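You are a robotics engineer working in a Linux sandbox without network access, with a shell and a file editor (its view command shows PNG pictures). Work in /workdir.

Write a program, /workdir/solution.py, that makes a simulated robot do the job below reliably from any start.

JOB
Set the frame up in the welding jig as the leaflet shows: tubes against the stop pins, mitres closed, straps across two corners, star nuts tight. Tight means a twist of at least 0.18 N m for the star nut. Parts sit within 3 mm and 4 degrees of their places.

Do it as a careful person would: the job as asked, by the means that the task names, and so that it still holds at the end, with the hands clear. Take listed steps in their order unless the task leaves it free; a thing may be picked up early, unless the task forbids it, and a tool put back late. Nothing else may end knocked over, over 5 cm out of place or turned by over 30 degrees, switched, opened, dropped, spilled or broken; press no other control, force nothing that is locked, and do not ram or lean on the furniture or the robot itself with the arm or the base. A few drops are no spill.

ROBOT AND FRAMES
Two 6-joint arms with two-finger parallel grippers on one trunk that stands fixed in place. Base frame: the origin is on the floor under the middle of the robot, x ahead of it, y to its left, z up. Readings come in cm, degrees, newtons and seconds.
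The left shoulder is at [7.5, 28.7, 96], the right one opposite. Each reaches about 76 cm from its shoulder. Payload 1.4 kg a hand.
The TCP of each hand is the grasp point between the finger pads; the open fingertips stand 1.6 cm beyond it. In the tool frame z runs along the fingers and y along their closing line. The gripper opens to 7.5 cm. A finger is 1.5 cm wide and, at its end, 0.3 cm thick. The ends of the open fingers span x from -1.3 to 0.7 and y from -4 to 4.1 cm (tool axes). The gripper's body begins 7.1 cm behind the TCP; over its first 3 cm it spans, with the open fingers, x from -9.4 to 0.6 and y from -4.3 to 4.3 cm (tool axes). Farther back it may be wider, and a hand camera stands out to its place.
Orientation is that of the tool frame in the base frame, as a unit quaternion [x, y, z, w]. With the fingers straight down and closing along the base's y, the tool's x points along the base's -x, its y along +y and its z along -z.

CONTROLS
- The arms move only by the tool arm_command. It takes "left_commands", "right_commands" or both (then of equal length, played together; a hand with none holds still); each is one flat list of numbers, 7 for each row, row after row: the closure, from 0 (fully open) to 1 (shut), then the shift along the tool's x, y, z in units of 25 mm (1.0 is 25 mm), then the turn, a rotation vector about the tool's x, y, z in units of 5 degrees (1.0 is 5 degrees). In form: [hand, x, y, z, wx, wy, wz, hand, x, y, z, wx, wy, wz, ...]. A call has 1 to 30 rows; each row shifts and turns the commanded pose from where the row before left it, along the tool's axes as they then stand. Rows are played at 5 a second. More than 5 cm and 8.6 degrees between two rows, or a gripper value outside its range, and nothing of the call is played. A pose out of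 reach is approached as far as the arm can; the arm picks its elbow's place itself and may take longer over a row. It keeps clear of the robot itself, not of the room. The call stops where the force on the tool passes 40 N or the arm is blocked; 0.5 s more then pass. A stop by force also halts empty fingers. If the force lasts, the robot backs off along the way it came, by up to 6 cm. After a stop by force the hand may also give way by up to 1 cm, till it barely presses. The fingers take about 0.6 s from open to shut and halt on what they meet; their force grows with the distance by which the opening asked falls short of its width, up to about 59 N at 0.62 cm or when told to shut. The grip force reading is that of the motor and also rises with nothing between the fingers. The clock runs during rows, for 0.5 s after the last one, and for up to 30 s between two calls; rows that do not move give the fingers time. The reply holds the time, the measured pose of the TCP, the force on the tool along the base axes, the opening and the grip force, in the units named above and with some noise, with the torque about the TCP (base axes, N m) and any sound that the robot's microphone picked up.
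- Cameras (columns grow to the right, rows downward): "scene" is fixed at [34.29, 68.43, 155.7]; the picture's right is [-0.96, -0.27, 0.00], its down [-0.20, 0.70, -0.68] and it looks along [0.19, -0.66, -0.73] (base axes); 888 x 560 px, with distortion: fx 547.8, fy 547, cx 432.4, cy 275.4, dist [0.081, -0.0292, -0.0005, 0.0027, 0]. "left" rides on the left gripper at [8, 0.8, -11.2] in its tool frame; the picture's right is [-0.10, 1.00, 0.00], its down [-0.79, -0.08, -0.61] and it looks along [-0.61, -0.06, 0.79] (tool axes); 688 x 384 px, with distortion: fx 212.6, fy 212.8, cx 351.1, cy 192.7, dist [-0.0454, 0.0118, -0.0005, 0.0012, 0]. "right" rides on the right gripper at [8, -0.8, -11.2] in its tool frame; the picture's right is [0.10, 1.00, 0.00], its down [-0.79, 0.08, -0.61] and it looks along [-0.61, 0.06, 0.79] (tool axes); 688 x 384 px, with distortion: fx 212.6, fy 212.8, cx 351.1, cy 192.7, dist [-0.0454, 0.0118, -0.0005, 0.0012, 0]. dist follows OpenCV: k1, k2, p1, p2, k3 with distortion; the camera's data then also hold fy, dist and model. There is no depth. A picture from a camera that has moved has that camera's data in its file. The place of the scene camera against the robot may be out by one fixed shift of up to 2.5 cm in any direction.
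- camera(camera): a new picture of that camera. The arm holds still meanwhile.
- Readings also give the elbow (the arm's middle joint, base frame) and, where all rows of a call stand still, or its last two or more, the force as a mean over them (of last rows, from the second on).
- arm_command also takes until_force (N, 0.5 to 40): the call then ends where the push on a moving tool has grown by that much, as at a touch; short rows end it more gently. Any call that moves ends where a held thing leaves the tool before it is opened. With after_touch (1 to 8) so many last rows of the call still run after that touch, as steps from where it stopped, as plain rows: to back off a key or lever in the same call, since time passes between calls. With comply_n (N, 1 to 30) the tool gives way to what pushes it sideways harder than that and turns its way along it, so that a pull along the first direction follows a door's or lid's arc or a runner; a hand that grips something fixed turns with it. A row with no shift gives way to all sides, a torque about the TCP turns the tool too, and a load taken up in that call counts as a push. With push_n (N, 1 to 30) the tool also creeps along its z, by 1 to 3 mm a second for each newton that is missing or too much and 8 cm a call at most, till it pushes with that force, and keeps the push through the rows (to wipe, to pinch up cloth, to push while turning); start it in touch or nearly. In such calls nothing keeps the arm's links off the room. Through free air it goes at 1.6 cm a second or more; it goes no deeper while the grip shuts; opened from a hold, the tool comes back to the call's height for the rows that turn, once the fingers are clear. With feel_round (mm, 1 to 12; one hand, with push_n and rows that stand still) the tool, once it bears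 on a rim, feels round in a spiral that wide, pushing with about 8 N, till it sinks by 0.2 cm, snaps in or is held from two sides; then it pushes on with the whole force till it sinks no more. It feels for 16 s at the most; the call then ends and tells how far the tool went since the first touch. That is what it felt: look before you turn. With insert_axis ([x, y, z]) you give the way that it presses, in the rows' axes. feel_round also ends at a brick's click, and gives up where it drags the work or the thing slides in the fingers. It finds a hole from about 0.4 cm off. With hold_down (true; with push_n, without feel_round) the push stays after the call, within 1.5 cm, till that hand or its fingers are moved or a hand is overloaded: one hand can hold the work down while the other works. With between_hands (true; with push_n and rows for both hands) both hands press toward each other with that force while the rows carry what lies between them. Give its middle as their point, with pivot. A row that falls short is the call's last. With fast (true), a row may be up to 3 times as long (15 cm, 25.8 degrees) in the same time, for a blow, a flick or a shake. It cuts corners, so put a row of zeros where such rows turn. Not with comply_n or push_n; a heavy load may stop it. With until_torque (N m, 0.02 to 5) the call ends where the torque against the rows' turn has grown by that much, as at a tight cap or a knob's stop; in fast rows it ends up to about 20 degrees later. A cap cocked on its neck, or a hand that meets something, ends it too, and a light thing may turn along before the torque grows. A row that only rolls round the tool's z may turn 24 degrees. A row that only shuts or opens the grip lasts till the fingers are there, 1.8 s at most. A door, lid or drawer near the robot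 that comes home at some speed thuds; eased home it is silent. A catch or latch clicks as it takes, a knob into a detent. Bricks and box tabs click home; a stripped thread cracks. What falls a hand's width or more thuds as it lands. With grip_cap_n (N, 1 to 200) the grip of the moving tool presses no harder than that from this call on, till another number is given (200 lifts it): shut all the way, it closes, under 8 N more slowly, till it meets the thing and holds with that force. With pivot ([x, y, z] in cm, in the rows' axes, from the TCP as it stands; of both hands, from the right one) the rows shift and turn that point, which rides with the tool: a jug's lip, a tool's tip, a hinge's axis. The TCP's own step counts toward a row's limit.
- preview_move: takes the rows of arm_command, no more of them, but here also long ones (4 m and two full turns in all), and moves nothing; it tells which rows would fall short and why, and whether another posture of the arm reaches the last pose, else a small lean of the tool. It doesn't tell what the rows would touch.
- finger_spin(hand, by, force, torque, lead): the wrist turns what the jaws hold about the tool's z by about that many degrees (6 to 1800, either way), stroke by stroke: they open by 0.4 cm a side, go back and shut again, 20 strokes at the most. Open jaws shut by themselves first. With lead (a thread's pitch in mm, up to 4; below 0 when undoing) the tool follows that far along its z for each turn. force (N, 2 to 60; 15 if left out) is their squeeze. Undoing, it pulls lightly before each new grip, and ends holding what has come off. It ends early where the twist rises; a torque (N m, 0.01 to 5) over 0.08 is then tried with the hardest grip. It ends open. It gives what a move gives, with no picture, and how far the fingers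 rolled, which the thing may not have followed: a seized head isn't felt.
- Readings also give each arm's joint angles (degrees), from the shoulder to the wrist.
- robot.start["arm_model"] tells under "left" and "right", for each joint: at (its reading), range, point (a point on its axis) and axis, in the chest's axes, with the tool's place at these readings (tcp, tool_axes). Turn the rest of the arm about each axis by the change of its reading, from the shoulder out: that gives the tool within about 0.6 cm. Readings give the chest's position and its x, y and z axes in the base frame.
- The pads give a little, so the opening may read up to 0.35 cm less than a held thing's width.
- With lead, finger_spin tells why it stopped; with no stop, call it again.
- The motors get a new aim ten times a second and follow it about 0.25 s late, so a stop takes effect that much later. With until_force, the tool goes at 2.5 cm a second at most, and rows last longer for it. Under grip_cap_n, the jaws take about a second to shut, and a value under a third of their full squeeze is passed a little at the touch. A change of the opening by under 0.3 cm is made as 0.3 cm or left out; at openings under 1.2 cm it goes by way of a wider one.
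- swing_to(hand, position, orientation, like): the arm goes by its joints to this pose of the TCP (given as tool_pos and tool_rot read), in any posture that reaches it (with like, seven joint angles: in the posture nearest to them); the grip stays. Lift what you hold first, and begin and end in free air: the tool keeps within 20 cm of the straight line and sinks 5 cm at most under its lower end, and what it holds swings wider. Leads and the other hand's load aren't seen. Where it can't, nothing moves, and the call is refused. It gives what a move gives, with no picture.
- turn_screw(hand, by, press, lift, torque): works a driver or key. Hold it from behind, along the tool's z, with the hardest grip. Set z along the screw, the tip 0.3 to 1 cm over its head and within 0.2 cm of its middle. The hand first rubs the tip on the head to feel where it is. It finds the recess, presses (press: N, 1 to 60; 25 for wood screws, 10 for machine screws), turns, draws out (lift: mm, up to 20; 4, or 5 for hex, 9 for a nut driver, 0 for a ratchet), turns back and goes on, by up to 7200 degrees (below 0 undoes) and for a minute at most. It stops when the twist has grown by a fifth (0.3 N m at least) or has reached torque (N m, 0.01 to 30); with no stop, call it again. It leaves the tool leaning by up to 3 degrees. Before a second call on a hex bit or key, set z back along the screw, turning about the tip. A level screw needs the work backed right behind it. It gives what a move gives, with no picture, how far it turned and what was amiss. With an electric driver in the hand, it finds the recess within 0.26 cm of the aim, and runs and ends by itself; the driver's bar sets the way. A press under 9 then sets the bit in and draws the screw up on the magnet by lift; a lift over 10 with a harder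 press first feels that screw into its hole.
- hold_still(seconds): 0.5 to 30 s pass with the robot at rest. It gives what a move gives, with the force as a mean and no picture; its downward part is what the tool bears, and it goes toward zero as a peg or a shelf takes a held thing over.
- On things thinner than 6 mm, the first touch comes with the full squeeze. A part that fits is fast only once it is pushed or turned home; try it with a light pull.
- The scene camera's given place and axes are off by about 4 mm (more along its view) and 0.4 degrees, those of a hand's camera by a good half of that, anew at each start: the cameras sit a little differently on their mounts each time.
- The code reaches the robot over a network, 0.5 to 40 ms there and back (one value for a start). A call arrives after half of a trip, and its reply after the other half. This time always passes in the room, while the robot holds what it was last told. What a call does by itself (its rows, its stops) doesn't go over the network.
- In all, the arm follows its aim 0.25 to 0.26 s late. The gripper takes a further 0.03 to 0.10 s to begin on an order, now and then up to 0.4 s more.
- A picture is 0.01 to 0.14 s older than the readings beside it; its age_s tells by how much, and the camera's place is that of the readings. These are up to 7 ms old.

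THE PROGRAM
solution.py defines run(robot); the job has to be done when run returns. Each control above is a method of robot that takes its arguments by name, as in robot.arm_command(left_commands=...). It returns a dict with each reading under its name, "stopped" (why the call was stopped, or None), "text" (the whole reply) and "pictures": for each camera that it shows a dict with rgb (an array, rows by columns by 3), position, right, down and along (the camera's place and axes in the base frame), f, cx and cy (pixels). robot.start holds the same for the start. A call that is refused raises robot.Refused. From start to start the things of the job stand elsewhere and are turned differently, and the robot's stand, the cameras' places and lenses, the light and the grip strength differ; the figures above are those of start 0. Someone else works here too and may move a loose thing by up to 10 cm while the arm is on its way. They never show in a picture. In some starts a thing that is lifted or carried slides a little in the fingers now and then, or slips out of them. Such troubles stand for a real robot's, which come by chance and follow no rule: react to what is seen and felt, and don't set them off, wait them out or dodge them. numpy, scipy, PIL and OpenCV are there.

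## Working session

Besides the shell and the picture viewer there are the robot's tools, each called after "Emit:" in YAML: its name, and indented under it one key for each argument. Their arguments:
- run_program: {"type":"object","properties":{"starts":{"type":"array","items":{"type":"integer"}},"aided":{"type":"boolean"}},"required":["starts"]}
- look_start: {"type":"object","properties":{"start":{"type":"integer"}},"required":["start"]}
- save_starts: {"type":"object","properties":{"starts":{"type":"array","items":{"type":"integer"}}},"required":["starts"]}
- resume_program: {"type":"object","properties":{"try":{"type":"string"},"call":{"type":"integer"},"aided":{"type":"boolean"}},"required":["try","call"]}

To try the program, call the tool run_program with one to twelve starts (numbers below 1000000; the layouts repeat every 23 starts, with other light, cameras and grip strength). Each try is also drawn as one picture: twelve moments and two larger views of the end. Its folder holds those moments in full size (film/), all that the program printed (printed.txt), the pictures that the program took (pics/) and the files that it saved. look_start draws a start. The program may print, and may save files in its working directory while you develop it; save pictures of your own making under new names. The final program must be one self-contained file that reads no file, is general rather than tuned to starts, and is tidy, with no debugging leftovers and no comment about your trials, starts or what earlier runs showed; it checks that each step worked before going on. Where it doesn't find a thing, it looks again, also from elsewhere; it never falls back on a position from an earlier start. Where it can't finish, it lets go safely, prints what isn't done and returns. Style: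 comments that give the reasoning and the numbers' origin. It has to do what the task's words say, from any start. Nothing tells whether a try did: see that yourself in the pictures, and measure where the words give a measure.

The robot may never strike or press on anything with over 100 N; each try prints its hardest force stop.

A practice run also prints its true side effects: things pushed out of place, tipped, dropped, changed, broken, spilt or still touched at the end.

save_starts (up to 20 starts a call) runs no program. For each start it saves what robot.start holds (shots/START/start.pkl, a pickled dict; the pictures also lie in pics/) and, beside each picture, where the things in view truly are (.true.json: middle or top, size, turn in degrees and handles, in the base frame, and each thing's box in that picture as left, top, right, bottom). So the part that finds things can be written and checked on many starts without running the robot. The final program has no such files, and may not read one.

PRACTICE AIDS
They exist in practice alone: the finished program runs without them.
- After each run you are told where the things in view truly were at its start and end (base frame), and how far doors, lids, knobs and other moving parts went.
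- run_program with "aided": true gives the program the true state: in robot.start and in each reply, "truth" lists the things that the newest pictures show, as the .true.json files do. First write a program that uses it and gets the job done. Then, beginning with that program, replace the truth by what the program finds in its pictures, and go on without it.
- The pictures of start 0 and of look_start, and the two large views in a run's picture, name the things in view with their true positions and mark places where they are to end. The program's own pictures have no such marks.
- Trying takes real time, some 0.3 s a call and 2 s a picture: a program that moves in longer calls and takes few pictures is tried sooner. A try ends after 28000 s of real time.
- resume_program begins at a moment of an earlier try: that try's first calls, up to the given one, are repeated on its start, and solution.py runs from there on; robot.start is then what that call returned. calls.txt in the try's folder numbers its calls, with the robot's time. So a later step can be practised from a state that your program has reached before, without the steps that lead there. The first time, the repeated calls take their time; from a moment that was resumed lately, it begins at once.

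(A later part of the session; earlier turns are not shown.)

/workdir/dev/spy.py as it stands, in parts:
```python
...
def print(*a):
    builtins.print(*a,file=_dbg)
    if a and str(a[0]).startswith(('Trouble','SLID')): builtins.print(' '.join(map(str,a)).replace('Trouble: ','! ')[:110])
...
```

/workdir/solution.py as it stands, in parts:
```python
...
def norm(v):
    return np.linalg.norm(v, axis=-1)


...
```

Emit:
run_program:
  starts: [239,241,245,252,253,254]

```text
start 239: the program ran to its end; ended at 1141 s after 536 calls; force stops 0; side effects: none; picture: runs/070_start239/film.png
truly, at the start (base frame, cm): red stop pin middle [63.3, 11.2, 76.2], turned -65.0 degrees; red stop pin middle [53.5, -5.5, 76.7], turned -90.0 degrees; red stop pin middle [45.7, -15.6, 76.2], turned -108.0 degrees; red stop pin middle [69.4, -15.9, 76.2], turned -55.0 degrees; long mitred tube middle [66.2, 49.6, 75.0], turned -81.0 degrees; long mitred tube middle [54.5, 54.3, 75.0], turned -74.0 degrees; short mitred tube middle [42.6, 56.4, 75.0], turned -108.0 degrees; short mitred tube middle [43.3, 38.4, 75.0], turned -166.0 degrees; corner strap middle [37.2, -5.4, 74.5], turned -118.0 degrees; corner strap middle [44.9, -0.2, 74.5], turned -91.0 degrees; star nut middle [46.4, -9.5, 75.0], turned 29.0 degrees; star nut middle [44.4, -27.1, 75.0], turned 49.0 degrees; large gear wheel middle [47.5, -72.2, 74.8], turned -90.0 degrees
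truly, at the end (base frame, cm): red stop pin middle [43.5, 33.0, 76.8], turned -34.0 degrees; red stop pin middle [48.5, 33.0, 76.8], turned -47.0 degrees; red stop pin middle [38.5, 13.0, 76.8], turned 72.0 degrees; red stop pin middle [38.5, 28.0, 76.8], turned -56.0 degrees; long mitred tube middle [51.4, 20.5, 77.6], turned 90.0 degrees; long mitred tube middle [40.8, 20.6, 77.6], turned -90.0 degrees; short mitred tube middle [46.1, 30.7, 77.6], turned -180.0 degrees; short mitred tube middle [46.0, 10.3, 77.6], turned 0.0 degrees; corner strap middle [43.5, 27.9, 79.1], turned -135.0 degrees; corner strap middle [48.5, 12.9, 79.1], turned 45.0 degrees; star nut middle [43.5, 28.0, 80.6], turned 7.0 degrees; star nut middle [48.5, 13.0, 80.6], turned 87.0 degrees; large gear wheel middle [47.5, -72.2, 74.8], turned -90.0 degrees
The frame is set up and both nuts are tight.

start 241: the program ran to its end; ended at 1033 s after 474 calls; force stops 0; side effects: none; picture: runs/070_start241/film.png
truly, at the start (base frame, cm): red stop pin middle [59.4, 9.4, 76.2], turned 171.0 degrees; red stop pin middle [62.9, 0.2, 76.2], turned -164.0 degrees; red stop pin middle [48.5, -5.7, 76.7], turned -90.0 degrees; red stop pin middle [58.2, -7.8, 76.2], turned -78.0 degrees; long mitred tube middle [59.6, 54.1, 75.0], turned 155.0 degrees; long mitred tube middle [45.4, 52.0, 75.0], turned -92.0 degrees; short mitred tube middle [30.9, 61.6, 75.0], turned 170.0 degrees; short mitred tube middle [35.6, 48.6, 75.0], turned -62.0 degrees; corner strap middle [30.0, 8.2, 74.5], turned 27.0 degrees; corner strap middle [40.9, 0.0, 74.5], turned -99.0 degrees; star nut middle [28.9, -6.3, 75.0], turned -148.0 degrees; star nut middle [42.0, -10.7, 75.0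], turned 4.0 degrees; large gear wheel middle [42.5, -67.2, 74.8], turned -90.0 degrees; long gear shaft middle [51.5, -67.8, 78.3], turned -90.0 degrees
truly, at the end (base frame, cm): red stop pin middle [38.5, 38.0, 76.8], turned -160.0 degrees; red stop pin middle [33.5, 33.0, 76.8], turned -88.0 degrees; red stop pin middle [43.5, 38.0, 76.8], turned -122.0 degrees; red stop pin middle [33.5, 18.0, 76.8], turned -63.0 degrees; long mitred tube middle [46.4, 25.6, 77.6], turned 90.0 degrees; long mitred tube middle [35.8, 25.4, 77.6], turned -90.0 degrees; short mitred tube middle [41.0, 15.3, 77.6], turned 0.0 degrees; short mitred tube middle [41.0, 35.7, 77.6], turned -180.0 degrees; corner strap middle [43.6, 18.0, 79.1], turned -135.0 degrees; corner strap middle [38.5, 33.0, 79.1], turned 45.0 degrees; star nut middle [38.5, 33.0, 80.6], turned -74.0 degrees; star nut middle [43.5, 18.0, 80.6], turned 169.0 degrees; large gear wheel middle [42.5, -67.2, 74.8], turned -90.0 degrees; long gear shaft middle [51.5, -67.8, 78.3], turned -90.0 degrees
Trouble: the long tube is not where it should be
The frame is set up and both nuts are tight.

start 245: the program ran to its end; ended at 1064 s after 498 calls; force stops 0; side effects: none; picture: runs/070_start245/film.png
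truly, at the start (base frame, cm): red stop pin middle [59.5, 13.5, 76.2], turned -176.0 degrees; red stop pin middle [48.3, -3.3, 76.7], turned -92.0 degrees; red stop pin middle [48.1, -8.5, 76.7], turned -92.0 degrees; red stop pin middle [59.5, 0.7, 76.2], turned 59.0 degrees; long mitred tube middle [61.1, 53.7, 75.0], turned -62.0 degrees; long mitred tube middle [47.2, 59.1, 75.0], turned -94.0 degrees; short mitred tube middle [33.6, 64.5, 75.0], turned -95.0 degrees; short mitred tube middle [31.3, 47.6, 75.0], turned -121.0 degrees; corner strap middle [29.9, 7.2, 74.5], turned 54.0 degrees; corner strap middle [39.8, -2.2, 74.5], turned -100.0 degrees; star nut middle [30.1, -9.9, 75.0], turned 83.0 degrees; star nut middle [39.4, -13.0, 75.0], turned -34.0 degrees; large gear wheel middle [42.5, -67.2, 74.8], turned -90.0 degrees; stop pin holder middle [48.2, -5.9, 75.2], turned -92.0 degrees; long gear shaft middle [51.5, -67.8, 78.3], turned -90.0 degrees
truly, at the end (base frame, cm): red stop pin middle [38.5, 38.0, 76.8], turned -38.0 degrees; red stop pin middle [43.5, 38.0, 76.8], turned -166.0 degrees; red stop pin middle [33.5, 18.0, 76.8], turned 90.0 degrees; red stop pin middle [33.5, 33.0, 76.8], turned 135.0 degrees; long mitred tube middle [46.2, 25.5, 77.6], turned 90.0 degrees; long mitred tube middle [35.8, 25.6, 77.6], turned -90.0 degrees; short mitred tube middle [41.1, 35.7, 77.6], turned -180.0 degrees; short mitred tube middle [40.9, 15.2, 77.6], turned 0.0 degrees; corner strap middle [43.4, 18.1, 79.1], turned -135.0 degrees; corner strap middle [38.4, 33.0, 79.1], turned 45.0 degrees; star nut middle [38.5, 33.0, 80.6], turned 68.0 degrees; star nut middle [43.5, 18.0, 80.6], turned 141.0 degrees; large gear wheel middle [42.5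, -67.2, 74.8], turned -90.0 degrees; stop pin holder middle [48.2, -5.9, 75.2], turned -92.0 degrees; long gear shaft middle [51.5, -67.8, 78.3], turned -90.0 degrees
The frame is set up and both nuts are tight.

start 252: the program ran to its end; ended at 1234 s after 588 calls; force stops 0; side effects: none; picture: runs/070_start252/film.png
truly, at the start (base frame, cm): red stop pin middle [50.1, -9.5, 75.2], turned -46.0 degrees; red stop pin middle [58.5, -15.5, 76.7], turned -90.0 degrees; red stop pin middle [68.9, -20.0, 76.2], turned 89.0 degrees; red stop pin middle [66.1, -26.5, 76.2], turned -120.0 degrees; long mitred tube middle [71.1, 27.4, 75.0], turned 64.0 degrees; long mitred tube middle [57.3, 37.8, 75.0], turned -71.0 degrees; short mitred tube middle [41.4, 42.6, 75.0], turned -80.0 degrees; short mitred tube middle [43.2, 29.6, 75.0], turned 35.0 degrees; corner strap middle [42.1, -7.8, 74.5], turned 137.0 degrees; corner strap middle [53.1, -14.4, 74.5], turned -92.0 degrees; star nut middle [56.2, -33.3, 75.0], turned 39.0 degrees; star nut middle [37.9, -17.8, 75.0], turned -4.0 degrees
truly, at the end (base frame, cm): red stop pin middle [53.5, 23.0, 76.8], turned 26.0 degrees; red stop pin middle [43.5, 3.0, 76.8], turned 165.0 degrees; red stop pin middle [43.5, 18.0, 76.8], turned 119.0 degrees; red stop pin middle [48.5, 23.0, 76.8], turned 14.0 degrees; long mitred tube middle [56.2, 10.6, 77.6], turned 90.0 degrees; long mitred tube middle [45.8, 10.6, 77.6], turned -90.0 degrees; short mitred tube middle [51.1, 20.7, 77.6], turned -180.0 degrees; short mitred tube middle [50.9, 0.3, 77.6], turned 0.0 degrees; corner strap middle [48.5, 18.0, 79.1], turned -135.0 degrees; corner strap middle [53.5, 3.0, 79.1], turned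 -135.0 degrees; star nut middle [53.5, 3.0, 80.6], turned 73.0 degrees; star nut middle [48.5, 18.0, 80.6], turned -126.0 degrees
Trouble: the stop pin is not where it should be
The frame is set up and both nuts are tight.

start 253: the program ran to its end; ended at 1285 s after 581 calls; force stops 0; side effects: none; picture: runs/070_start253/film.png
truly, at the start (base frame, cm): red stop pin middle [66.7, -14.1, 76.2], turned -127.0 degrees; red stop pin middle [57.0, -28.5, 76.7], turned -88.0 degrees; red stop pin middle [57.2, -33.7, 76.7], turned -88.0 degrees; red stop pin middle [57.3, -38.9, 76.7], turned -88.0 degrees; long mitred tube middle [65.0, 29.0, 75.0], turned -100.0 degrees; long mitred tube middle [56.6, 32.1, 75.0], turned -87.0 degrees; short mitred tube middle [47.5, 34.6, 75.0], turned 63.0 degrees; short mitred tube middle [37.7, 22.4, 75.0], turned -64.0 degrees; corner strap middle [41.4, -21.3, 74.5], turned 174.0 degrees; corner strap middle [49.4, -19.0, 74.5], turned -93.0 degrees; star nut middle [37.6, -34.6, 75.0], turned 10.0 degrees; star nut middle [49.3, -28.7, 75.0], turned 119.0 degrees
truly, at the end (base frame, cm): red stop pin middle [53.5, 13.0, 76.8], turned -67.0 degrees; red stop pin middle [43.5, -7.0, 76.8], turned 92.0 degrees; red stop pin middle [43.5, 8.0, 76.8], turned 92.0 degrees; red stop pin middle [48.5, 13.0, 76.8], turned -88.0 degrees; long mitred tube middle [56.3, 0.5, 77.6], turned 90.0 degrees; long mitred tube middle [45.8, 0.6, 77.6], turned -90.0 degrees; short mitred tube middle [51.1, 10.8, 77.6], turned -180.0 degrees; short mitred tube middle [50.9, -9.7, 77.6], turned 0.0 degrees; corner strap middle [53.5, -7.0, 79.1], turned -135.0 degrees; corner strap middle [48.5, 7.9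, 79.1], turned -135.0 degrees; star nut middle [53.5, -7.0, 80.6], turned -147.0 degrees; star nut middle [48.5, 8.0, 80.6], turned -50.0 degrees
The frame is set up and both nuts are tight.

start 254: the program ran to its end; ended at 1195 s after 564 calls; force stops 0; side effects: none; picture: runs/070_start254/film.png
truly, at the start (base frame, cm): red stop pin middle [55.7, -13.8, 75.2], turned -1.0 degrees; red stop pin middle [59.6, -24.7, 76.7], turned -89.0 degrees; red stop pin middle [59.7, -29.8, 76.7], turned -89.0 degrees; red stop pin middle [50.9, -40.3, 76.2], turned 140.0 degrees; long mitred tube middle [65.3, 36.1, 75.0], turned 82.0 degrees; long mitred tube middle [59.4, 36.8, 75.0], turned -94.0 degrees; short mitred tube middle [46.2, 49.3, 75.0], turned -7.0 degrees; short mitred tube middle [39.4, 25.3, 75.0], turned -178.0 degrees; corner strap middle [39.1, -12.5, 74.5], turned -115.0 degrees; corner strap middle [45.9, -20.5, 74.5], turned -85.0 degrees; star nut middle [35.2, -28.8, 75.0], turned 136.0 degrees; star nut middle [44.6, -29.7, 75.0], turned 123.0 degrees; stop pin holder middle [59.7, -27.3, 75.2], turned -89.0 degrees
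truly, at the end (base frame, cm): red stop pin middle [53.5, 18.0, 76.8], turned 102.0 degrees; red stop pin middle [48.5, 18.0, 76.8], turned 16.0 degrees; red stop pin middle [43.5, 13.0, 76.8], turned -44.0 degrees; red stop pin middle [43.5, -2.0, 76.8], turned 142.0 degrees; long mitred tube middle [56.2, 5.6, 77.6], turned 90.0 degrees; long mitred tube middle [45.8, 5.5, 77.6], turned -90.0 degrees; short mitred tube middle [51.0, -4.7, 77.6], turned 0.0 degrees; short mitred tube middle [51.1, 15.8, 77.6], turned -180.0 degrees; corner strap middle [48.4, 13.0, 79.1], turned -135.0 degrees; corner strap middle [53.5, -2.1, 79.1], turned 45.0 degrees; star nut middle [48.5, 13.0, 80.6], turned -150.0 degrees; star nut middle [53.5, -2.0, 80.6], turned 148.0 degrees; stop pin holder middle [59.7, -27.2, 75.2], turned -88.0 degrees
The frame is set up and both nuts are tight.
```

Emit:
run_program:
  starts: [256,260,261,263,270,273]

```text
start 256: the program ran to its end; ended at 1163 s after 544 calls; force stops 0; side effects: none; picture: runs/071_start256/film.png
truly, at the start (base frame, cm): red stop pin middle [67.5, 2.0, 76.2], turned -4.0 degrees; red stop pin middle [62.2, -15.6, 76.2], turned -99.0 degrees; red stop pin middle [62.4, -2.9, 76.2], turned 129.0 degrees; red stop pin middle [49.0, -32.2, 76.2], turned 79.0 degrees; long mitred tube middle [62.3, 38.4, 75.0], turned -117.0 degrees; long mitred tube middle [47.2, 41.6, 75.0], turned -105.0 degrees; short mitred tube middle [34.5, 46.0, 75.0], turned 24.0 degrees; short mitred tube middle [35.6, 32.9, 75.0], turned 67.0 degrees; corner strap middle [39.5, -12.6, 74.5], turned -112.0 degrees; corner strap middle [45.7, -14.3, 74.5], turned -83.0 degrees; star nut middle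 [39.5, -23.6, 75.0], turned -116.0 degrees; star nut middle [45.7, -23.0, 75.0], turned -90.0 degrees; stop pin holder middle [53.5, -18.1, 75.2], turned -90.0 degrees
truly, at the end (base frame, cm): red stop pin middle [43.5, 23.0, 76.8], turned 26.0 degrees; red stop pin middle [38.5, 18.0, 76.8], turned -55.0 degrees; red stop pin middle [48.5, 23.0, 76.8], turned 173.0 degrees; red stop pin middle [38.5, 3.0, 76.8], turned 79.0 degrees; long mitred tube middle [51.4, 10.5, 77.6], turned 90.0 degrees; long mitred tube middle [40.9, 10.6, 77.6], turned -90.0 degrees; short mitred tube middle [46.0, 0.3, 77.6], turned 0.0 degrees; short mitred tube middle [46.1, 20.7, 77.6], turned -180.0 degrees; corner strap middle [48.5, 3.1, 79.1], turned 45.0 degrees; corner strap middle [43.5, 18.0, 79.1], turned -135.0 degrees; star nut middle [43.5, 18.0, 80.6], turned -75.0 degrees; star nut middle [48.5, 3.0, 80.6], turned 102.0 degrees; stop pin holder middle [53.5, -18.1, 75.2], turned -90.0 degrees
Trouble: the short tube is not where it should be
The frame is set up and both nuts are tight.

start 260: the program ran to its end; ended at 1254 s after 594 calls; force stops 0; side effects: none; picture: runs/071_start260/film.png
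truly, at the start (base frame, cm): red stop pin middle [57.5, 3.8, 76.2], turned -141.0 degrees; red stop pin middle [70.5, -4.0, 76.2], turned -48.0 degrees; red stop pin middle [53.8, -9.5, 76.2], turned -91.0 degrees; red stop pin middle [51.9, -20.3, 76.2], turned -54.0 degrees; long mitred tube middle [63.3, 48.2, 75.0], turned -69.0 degrees; long mitred tube middle [52.7, 52.8, 75.0], turned -90.0 degrees; short mitred tube middle [40.4, 57.4, 75.0], turned -123.0 degrees; short mitred tube middle [35.8, 43.5, 75.0], turned 27.0 degrees; corner strap middle [43.9, 0.0, 74.5], turned 58.0 degrees; corner strap middle [51.3, 1.8, 74.5], turned -90.0 degrees; star nut middle [43.7, -23.2, 75.0], turned -139.0 degrees; star nut middle [45.4, -16.2, 75.0], turned -47.0 degrees; large gear wheel middle [52.5, -72.2, 74.8], turned -90.0 degrees
truly, at the end (base frame, cm): red stop pin middle [53.5, 33.0, 76.8], turned -99.0 degrees; red stop pin middle [43.5, 28.0, 76.8], turned -48.0 degrees; red stop pin middle [43.5, 13.0, 76.8], turned -47.0 degrees; red stop pin middle [48.5, 33.0, 76.8], turned -9.0 degrees; long mitred tube middle [56.2, 20.5, 77.6], turned 90.0 degrees; long mitred tube middle [45.8, 20.5, 77.6], turned -90.0 degrees; short mitred tube middle [51.1, 30.8, 77.6], turned -180.0 degrees; short mitred tube middle [50.9, 10.3, 77.6], turned 0.0 degrees; corner strap middle [48.5, 28.0, 79.1], turned -135.0 degrees; corner strap middle [53.5, 13.0, 79.1], turned 45.0 degrees; star nut middle [48.5, 28.0, 80.6], turned 56.0 degrees; star nut middle [53.5, 13.0, 80.6], turned -141.0 degrees; large gear wheel middle [52.5, -72.2, 74.8], turned -90.0 degrees
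The frame is set up and both nuts are tight.

start 261: the program ran to its end; ended at 1387 s after 685 calls; force stops 0; side effects: none; picture: runs/071_start261/film.png
truly, at the start (base frame, cm): red stop pin middle [53.4, -12.8, 75.2], turned 174.0 degrees; red stop pin middle [52.3, -17.8, 75.2], turned -65.0 degrees; red stop pin middle [69.4, -27.1, 76.2], turned -146.0 degrees; red stop pin middle [65.8, -37.8, 76.2], turned 124.0 degrees; long mitred tube middle [63.1, 32.3, 75.0], turned -93.0 degrees; long mitred tube middle [57.6, 38.2, 75.0], turned -95.0 degrees; short mitred tube middle [42.4, 50.5, 75.0], turned -107.0 degrees; short mitred tube middle [40.5, 23.5, 75.0], turned -164.0 degrees; corner strap middle [37.5, -13.3, 74.5], turned -31.0 degrees; corner strap middle [47.9, -13.4, 74.5], turned -85.0 degrees; star nut middle [40.3, -22.0, 75.0], turned 78.0 degrees; star nut middle [51.5, -29.3, 75.0], turned 121.0 degrees
truly, at the end (base frame, cm): red stop pin middle [53.5, 18.0, 76.8], turned -67.0 degrees; red stop pin middle [48.5, 18.0, 76.8], turned -160.0 degrees; red stop pin middle [43.5, -2.0, 76.8], turned -146.0 degrees; red stop pin middle [43.5, 13.0, 76.8], turned 139.0 degrees; long mitred tube middle [56.3, 5.4, 77.6], turned 90.0 degrees; long mitred tube middle [45.9, 5.5, 77.6], turned -90.0 degrees; short mitred tube middle [51.0, 15.8, 77.6], turned -180.0 degrees; short mitred tube middle [50.9, -4.9, 77.6], turned 0.0 degrees; corner strap middle [48.5, 13.0, 79.1], turned 46.0 degrees; corner strap middle [53.5, -2.0, 79.1], turned -135.0 degrees; star nut middle [53.5, -2.0, 80.6], turned 149.0 degrees; star nut middle [48.5, 13.0, 80.6], turned 12.0 degrees
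Trouble: the short tube is not where it should be
The frame is set up and both nuts are tight.

start 263: the program ran to its end; ended at 1143 s after 545 calls; force stops 0; side effects: none; picture: runs/071_start263/film.png
truly, at the start (base frame, cm): red stop pin middle [54.0, -5.9, 76.2], turned -158.0 degrees; red stop pin middle [62.2, -11.7, 76.2], turned 108.0 degrees; red stop pin middle [47.0, -13.9, 76.2], turned -56.0 degrees; red stop pin middle [68.6, -20.1, 76.2], turned -103.0 degrees; long mitred tube middle [67.4, 38.9, 75.0], turned 77.0 degrees; long mitred tube middle [57.4, 41.5, 75.0], turned -106.0 degrees; short mitred tube middle [48.0, 46.2, 75.0], turned 77.0 degrees; short mitred tube middle [34.7, 31.6, 75.0], turned -2.0 degrees; corner strap middle [38.0, -19.5, 74.5], turned -145.0 degrees; corner strap middle [35.0, -3.7, 74.5], turned -86.0 degrees; star nut middle [37.3, -33.0, 75.0], turned 53.0 degrees; star nut middle [44.8, -33.4, 75.0], turned -165.0 degrees; stop pin holder middle [53.5, -18.1, 75.2], turned -90.0 degrees
truly, at the end (base frame, cm): red stop pin middle [38.5, 18.0, 76.8], turned 158.0 degrees; red stop pin middle [48.5, 23.0, 76.8], turned 106.0 degrees; red stop pin middle [38.5, 3.0, 76.8], turned -56.0 degrees; red stop pin middle [43.5, 23.0, 76.8], turned -104.0 degrees; long mitred tube middle [51.3, 10.7, 77.6], turned 90.0 degrees; long mitred tube middle [40.8, 10.6, 77.6], turned -90.0 degrees; short mitred tube middle [46.1, 20.7, 77.6], turned -180.0 degrees; short mitred tube middle [46.0, 0.3, 77.6], turned 0.0 degrees; corner strap middle [43.4, 18.0, 79.1], turned 45.0 degrees; corner strap middle [48.5, 3.0, 79.1], turned -135.0 degrees; star nut middle [48.5, 3.0,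 80.6], turned -53.0 degrees; star nut middle [43.5, 18.0, 80.6], turned 8.0 degrees; stop pin holder middle [53.5, -18.1, 75.2], turned -90.0 degrees
The frame is set up and both nuts are tight.

start 270: the program ran to its end; ended at 1137 s after 520 calls; force stops 0; side effects: none; picture: runs/071_start270/film.png
truly, at the start (base frame, cm): red stop pin middle [64.8, -3.4, 76.2], turned -36.0 degrees; red stop pin middle [59.2, 2.1, 76.2], turned 3.0 degrees; red stop pin middle [60.7, -19.3, 76.2], turned -20.0 degrees; red stop pin middle [49.7, -24.8, 76.2], turned -131.0 degrees; long mitred tube middle [62.8, 55.6, 75.0], turned -147.0 degrees; long mitred tube middle [48.9, 49.0, 75.0], turned -87.0 degrees; short mitred tube middle [38.9, 60.7, 75.0], turned -112.0 degrees; short mitred tube middle [39.0, 42.5, 75.0], turned -6.0 degrees; corner strap middle [39.1, -0.6, 74.5], turned -36.0 degrees; corner strap middle [47.1, 1.9, 74.5], turned -81.0 degrees; star nut middle [34.1, -11.6, 75.0], turned -164.0 degrees; star nut middle [42.7, -8.6, 75.0], turned -104.0 degrees; large gear wheel middle [47.5, -72.2, 74.8], turned -90.0 degrees
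truly, at the end (base frame, cm): red stop pin middle [48.5, 33.0, 76.8], turned 23.0 degrees; red stop pin middle [38.5, 28.0, 76.8], turned 167.0 degrees; red stop pin middle [43.5, 33.0, 76.8], turned -20.0 degrees; red stop pin middle [38.5, 13.0, 76.8], turned 169.0 degrees; long mitred tube middle [51.3, 20.4, 77.6], turned 90.0 degrees; long mitred tube middle [40.8, 20.5, 77.6], turned -90.0 degrees; short mitred tube middle [46.1, 30.6, 77.6], turned 180.0 degrees; short mitred tube middle [46.0, 10.1, 77.6], turned 0.0 degrees; corner strap middle [43.6, 28.0, 79.1], turned 45.0 degrees; corner strap middle [48.5, 13.0, 79.1], turned 45.0 degrees; star nut middle [43.5, 28.0, 80.6], turned 2.0 degrees; star nut middle [48.5, 13.0, 80.6], turned 55.0 degrees; large gear wheel middle [47.5, -72.2, 74.8], turned -90.0 degrees
Trouble: the left arm was stopped in row 6 (left hand): the held thing left the tool; the commanded pose is now the measured one
Trouble: the stop pin is not where it should be
The frame is set up and both nuts are tight.

start 273: the program ran to its end; ended at 1207 s after 563 calls; force stops 0; side effects: none; picture: runs/071_start273/film.png
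truly, at the start (base frame, cm): red stop pin middle [53.8, -6.0, 76.3], turned 37.0 degrees; red stop pin middle [53.5, -15.5, 76.7], turned -90.0 degrees; red stop pin middle [53.5, -20.7, 76.7], turned -90.0 degrees; red stop pin middle [47.1, -35.7, 76.2], turned -165.0 degrees; long mitred tube middle [64.1, 27.8, 75.0], turned 135.0 degrees; long mitred tube middle [52.1, 39.9, 75.0], turned -94.0 degrees; short mitred tube middle [45.3, 44.7, 75.0], turned -113.0 degrees; short mitred tube middle [41.0, 33.1, 75.0], turned 15.0 degrees; corner strap middle [34.7, -11.1, 74.5], turned 36.0 degrees; corner strap middle [43.0, -9.2, 74.5], turned -82.0 degrees; star nut middle [37.1, -29.0, 75.0], turned -141.0 degrees; star nut middle [45.7, -19.2, 75.0], turned 93.0 degrees
truly, at the end (base frame, cm): red stop pin middle [48.5, 23.0, 76.8], turned 124.0 degrees; red stop pin middle [43.5, 23.0, 76.8], turned 81.0 degrees; red stop pin middle [38.5, 3.0, 76.8], turned -88.0 degrees; red stop pin middle [38.5, 18.0, 76.8], turned -120.0 degrees; long mitred tube middle [51.4, 10.6, 77.6], turned 90.0 degrees; long mitred tube middle [40.8, 10.5, 77.6], turned -90.0 degrees; short mitred tube middle [46.1, 20.7, 77.6], turned 180.0 degrees; short mitred tube middle [45.9, 0.3, 77.6], turned 0.0 degrees; corner strap middle [43.6, 18.0, 79.1], turned 45.0 degrees; corner strap middle [48.5, 2.9, 79.1], turned -135.0 degrees; star nut middle [48.5, 3.0, 80.6], turned -111.0 degrees; star nut middle [43.5, 18.0, 80.6], turned -111.0 degrees
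Trouble: the left arm was stopped in row 11 (left hand): the held thing left the tool; the commanded pose is now the measured one
The frame is set up and both nuts are tight.
```

```bash
cd /workdir && md5sum solution.py runs/07[01]_start*/solution.py | awk '{print $1}' | sort | uniq -c && grep -n -i "DBG\|pickle\|truth\|open(\|trial\|start [0-9]\|earlier run" solution.py; cat runs/07[01]_start*/printed.txt | cut -c1-95 | sed 's/row [0-9]*/row N/' | sort | uniq -c
python3 - <<'E'
import numpy as np
# plate centre; far, near, left, right tube; left, right strap (true end positions as reported)
R={239:((46,20.5),[(51.4,20.5),(40.8,20.6),(46.1,30.7),(46.0,10.3),(43.5,27.9),(48.5,12.9)]),
241:((41,25.5),[(46.4,25.6),(35.8,25.4),(41.0,35.7),(41.0,15.3),(38.5,33.0),(43.6,18.0)]),
245:((41,25.5),[(46.2,25.5),(35.8,25.6),(41.1,35.7),(40.9,15.2),(38.4,33.0),(43.4,18.1)]),
252:((51,10.5),[(56.2,10.6),(45.8,10.6),(51.1,20.7),(50.9,0.3),(48.5,18.0),(53.5,3.0)]),
253:((51,0.5),[(56.3,0.5),(45.8,0.6),(51.1,10.8),(50.9,-9.7),(48.5,7.9),(53.5,-7.0)]),
254:((51,5.5),[(56.2,5.6),(45.8,5.5),(51.1,15.8),(51.0,-4.7),(48.4,13.0),(53.5,-2.1)]),
256:((46,10.5),[(51.4,10.5),(40.9,10.6),(46.1,20.7),(46.0,0.3),(43.5,18.0),(48.5,3.1)]),
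260:((51,20.5),[(56.2,20.5),(45.8,20.5),(51.1,30.8),(50.9,10.3),(48.5,28.0),(53.5,13.0)]),
261:((51,5.5),[(56.3,5.4),(45.9,5.5),(51.0,15.8),(50.9,-4.9),(48.5,13.0),(53.5,-2.0)]),
263:((46,10.5),[(51.3,10.7),(40.8,10.6),(46.1,20.7),(46.0,0.3),(43.4,18.0),(48.5,3.0)]),
270:((46,20.5),[(51.3,20.4),(40.8,20.5),(46.1,30.6),(46.0,10.1),(43.6,28.0),(48.5,13.0)]),
273:((46,10.5),[(51.4,10.6),(40.8,10.5),(46.1,20.7),(45.9,0.3),(43.6,18.0),(48.5,2.9)])}
G=np.array([(5.25,0),(-5.25,0),(0,10.25),(0,-10.25),(-2.5,7.5),(2.5,-7.5)])
print({k:round(10*float(np.linalg.norm(np.array(v)-c-G,axis=1).max()),1) for k,(c,v) in R.items()})
E
```

```text
     13 08f3e46d4427d09afa9fc18400576d52
     12 The frame is set up and both nuts are tight.
      1 Trouble: the left arm was stopped in row N (left hand): the held thing left the tool; the comm
      1 Trouble: the left arm was stopped in row N (left hand): the held thing left the tool; the comma
      1 Trouble: the long tube is not where it should be
      2 Trouble: the short tube is not where it should be
      2 Trouble: the stop pin is not where it should be
{239: 1.5, 241: 1.8, 245: 1.4, 252: 1.1, 253: 1.1, 254: 1.1, 256: 1.8, 260: 1.1, 261: 1.8, 263: 2.1, 270: 1.8, 273: 1.8}
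```

View /workdir/runs/071_start270/film.png

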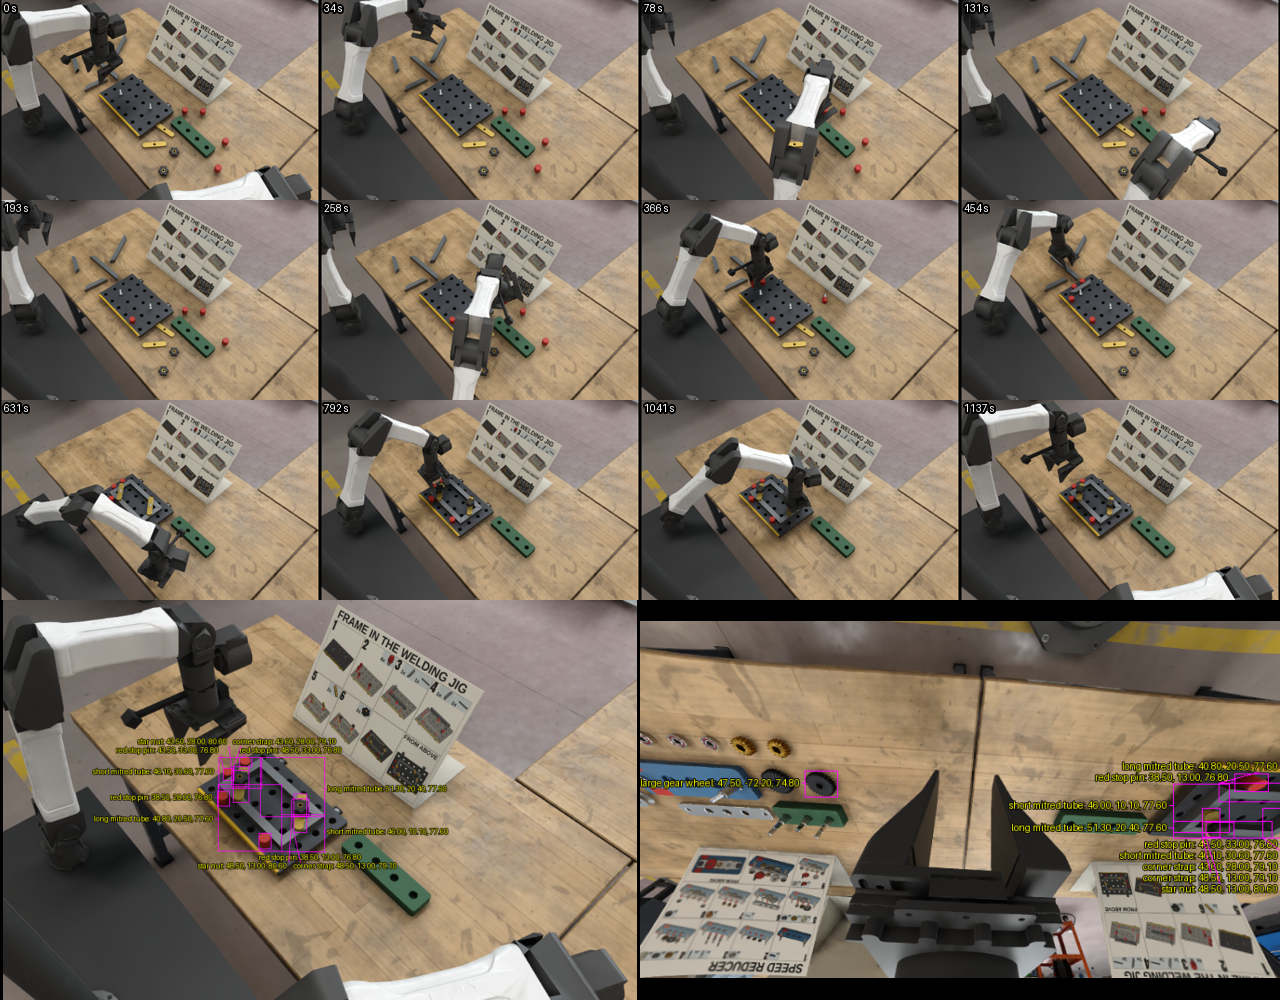

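```bash
cd /workdir && md5sum solution.py /tmp/final_070.py && python3 -m py_compile solution.py && echo compiles && wc -l solution.py && grep -nE "open\(|pickle|truth|imwrite|imread|np\.load|np\.save" solution.py
```

```text
08f3e46d4427d09afa9fc18400576d52  solution.py
08f3e46d4427d09afa9fc18400576d52  /tmp/final_070.py
compiles
2329 solution.py
```

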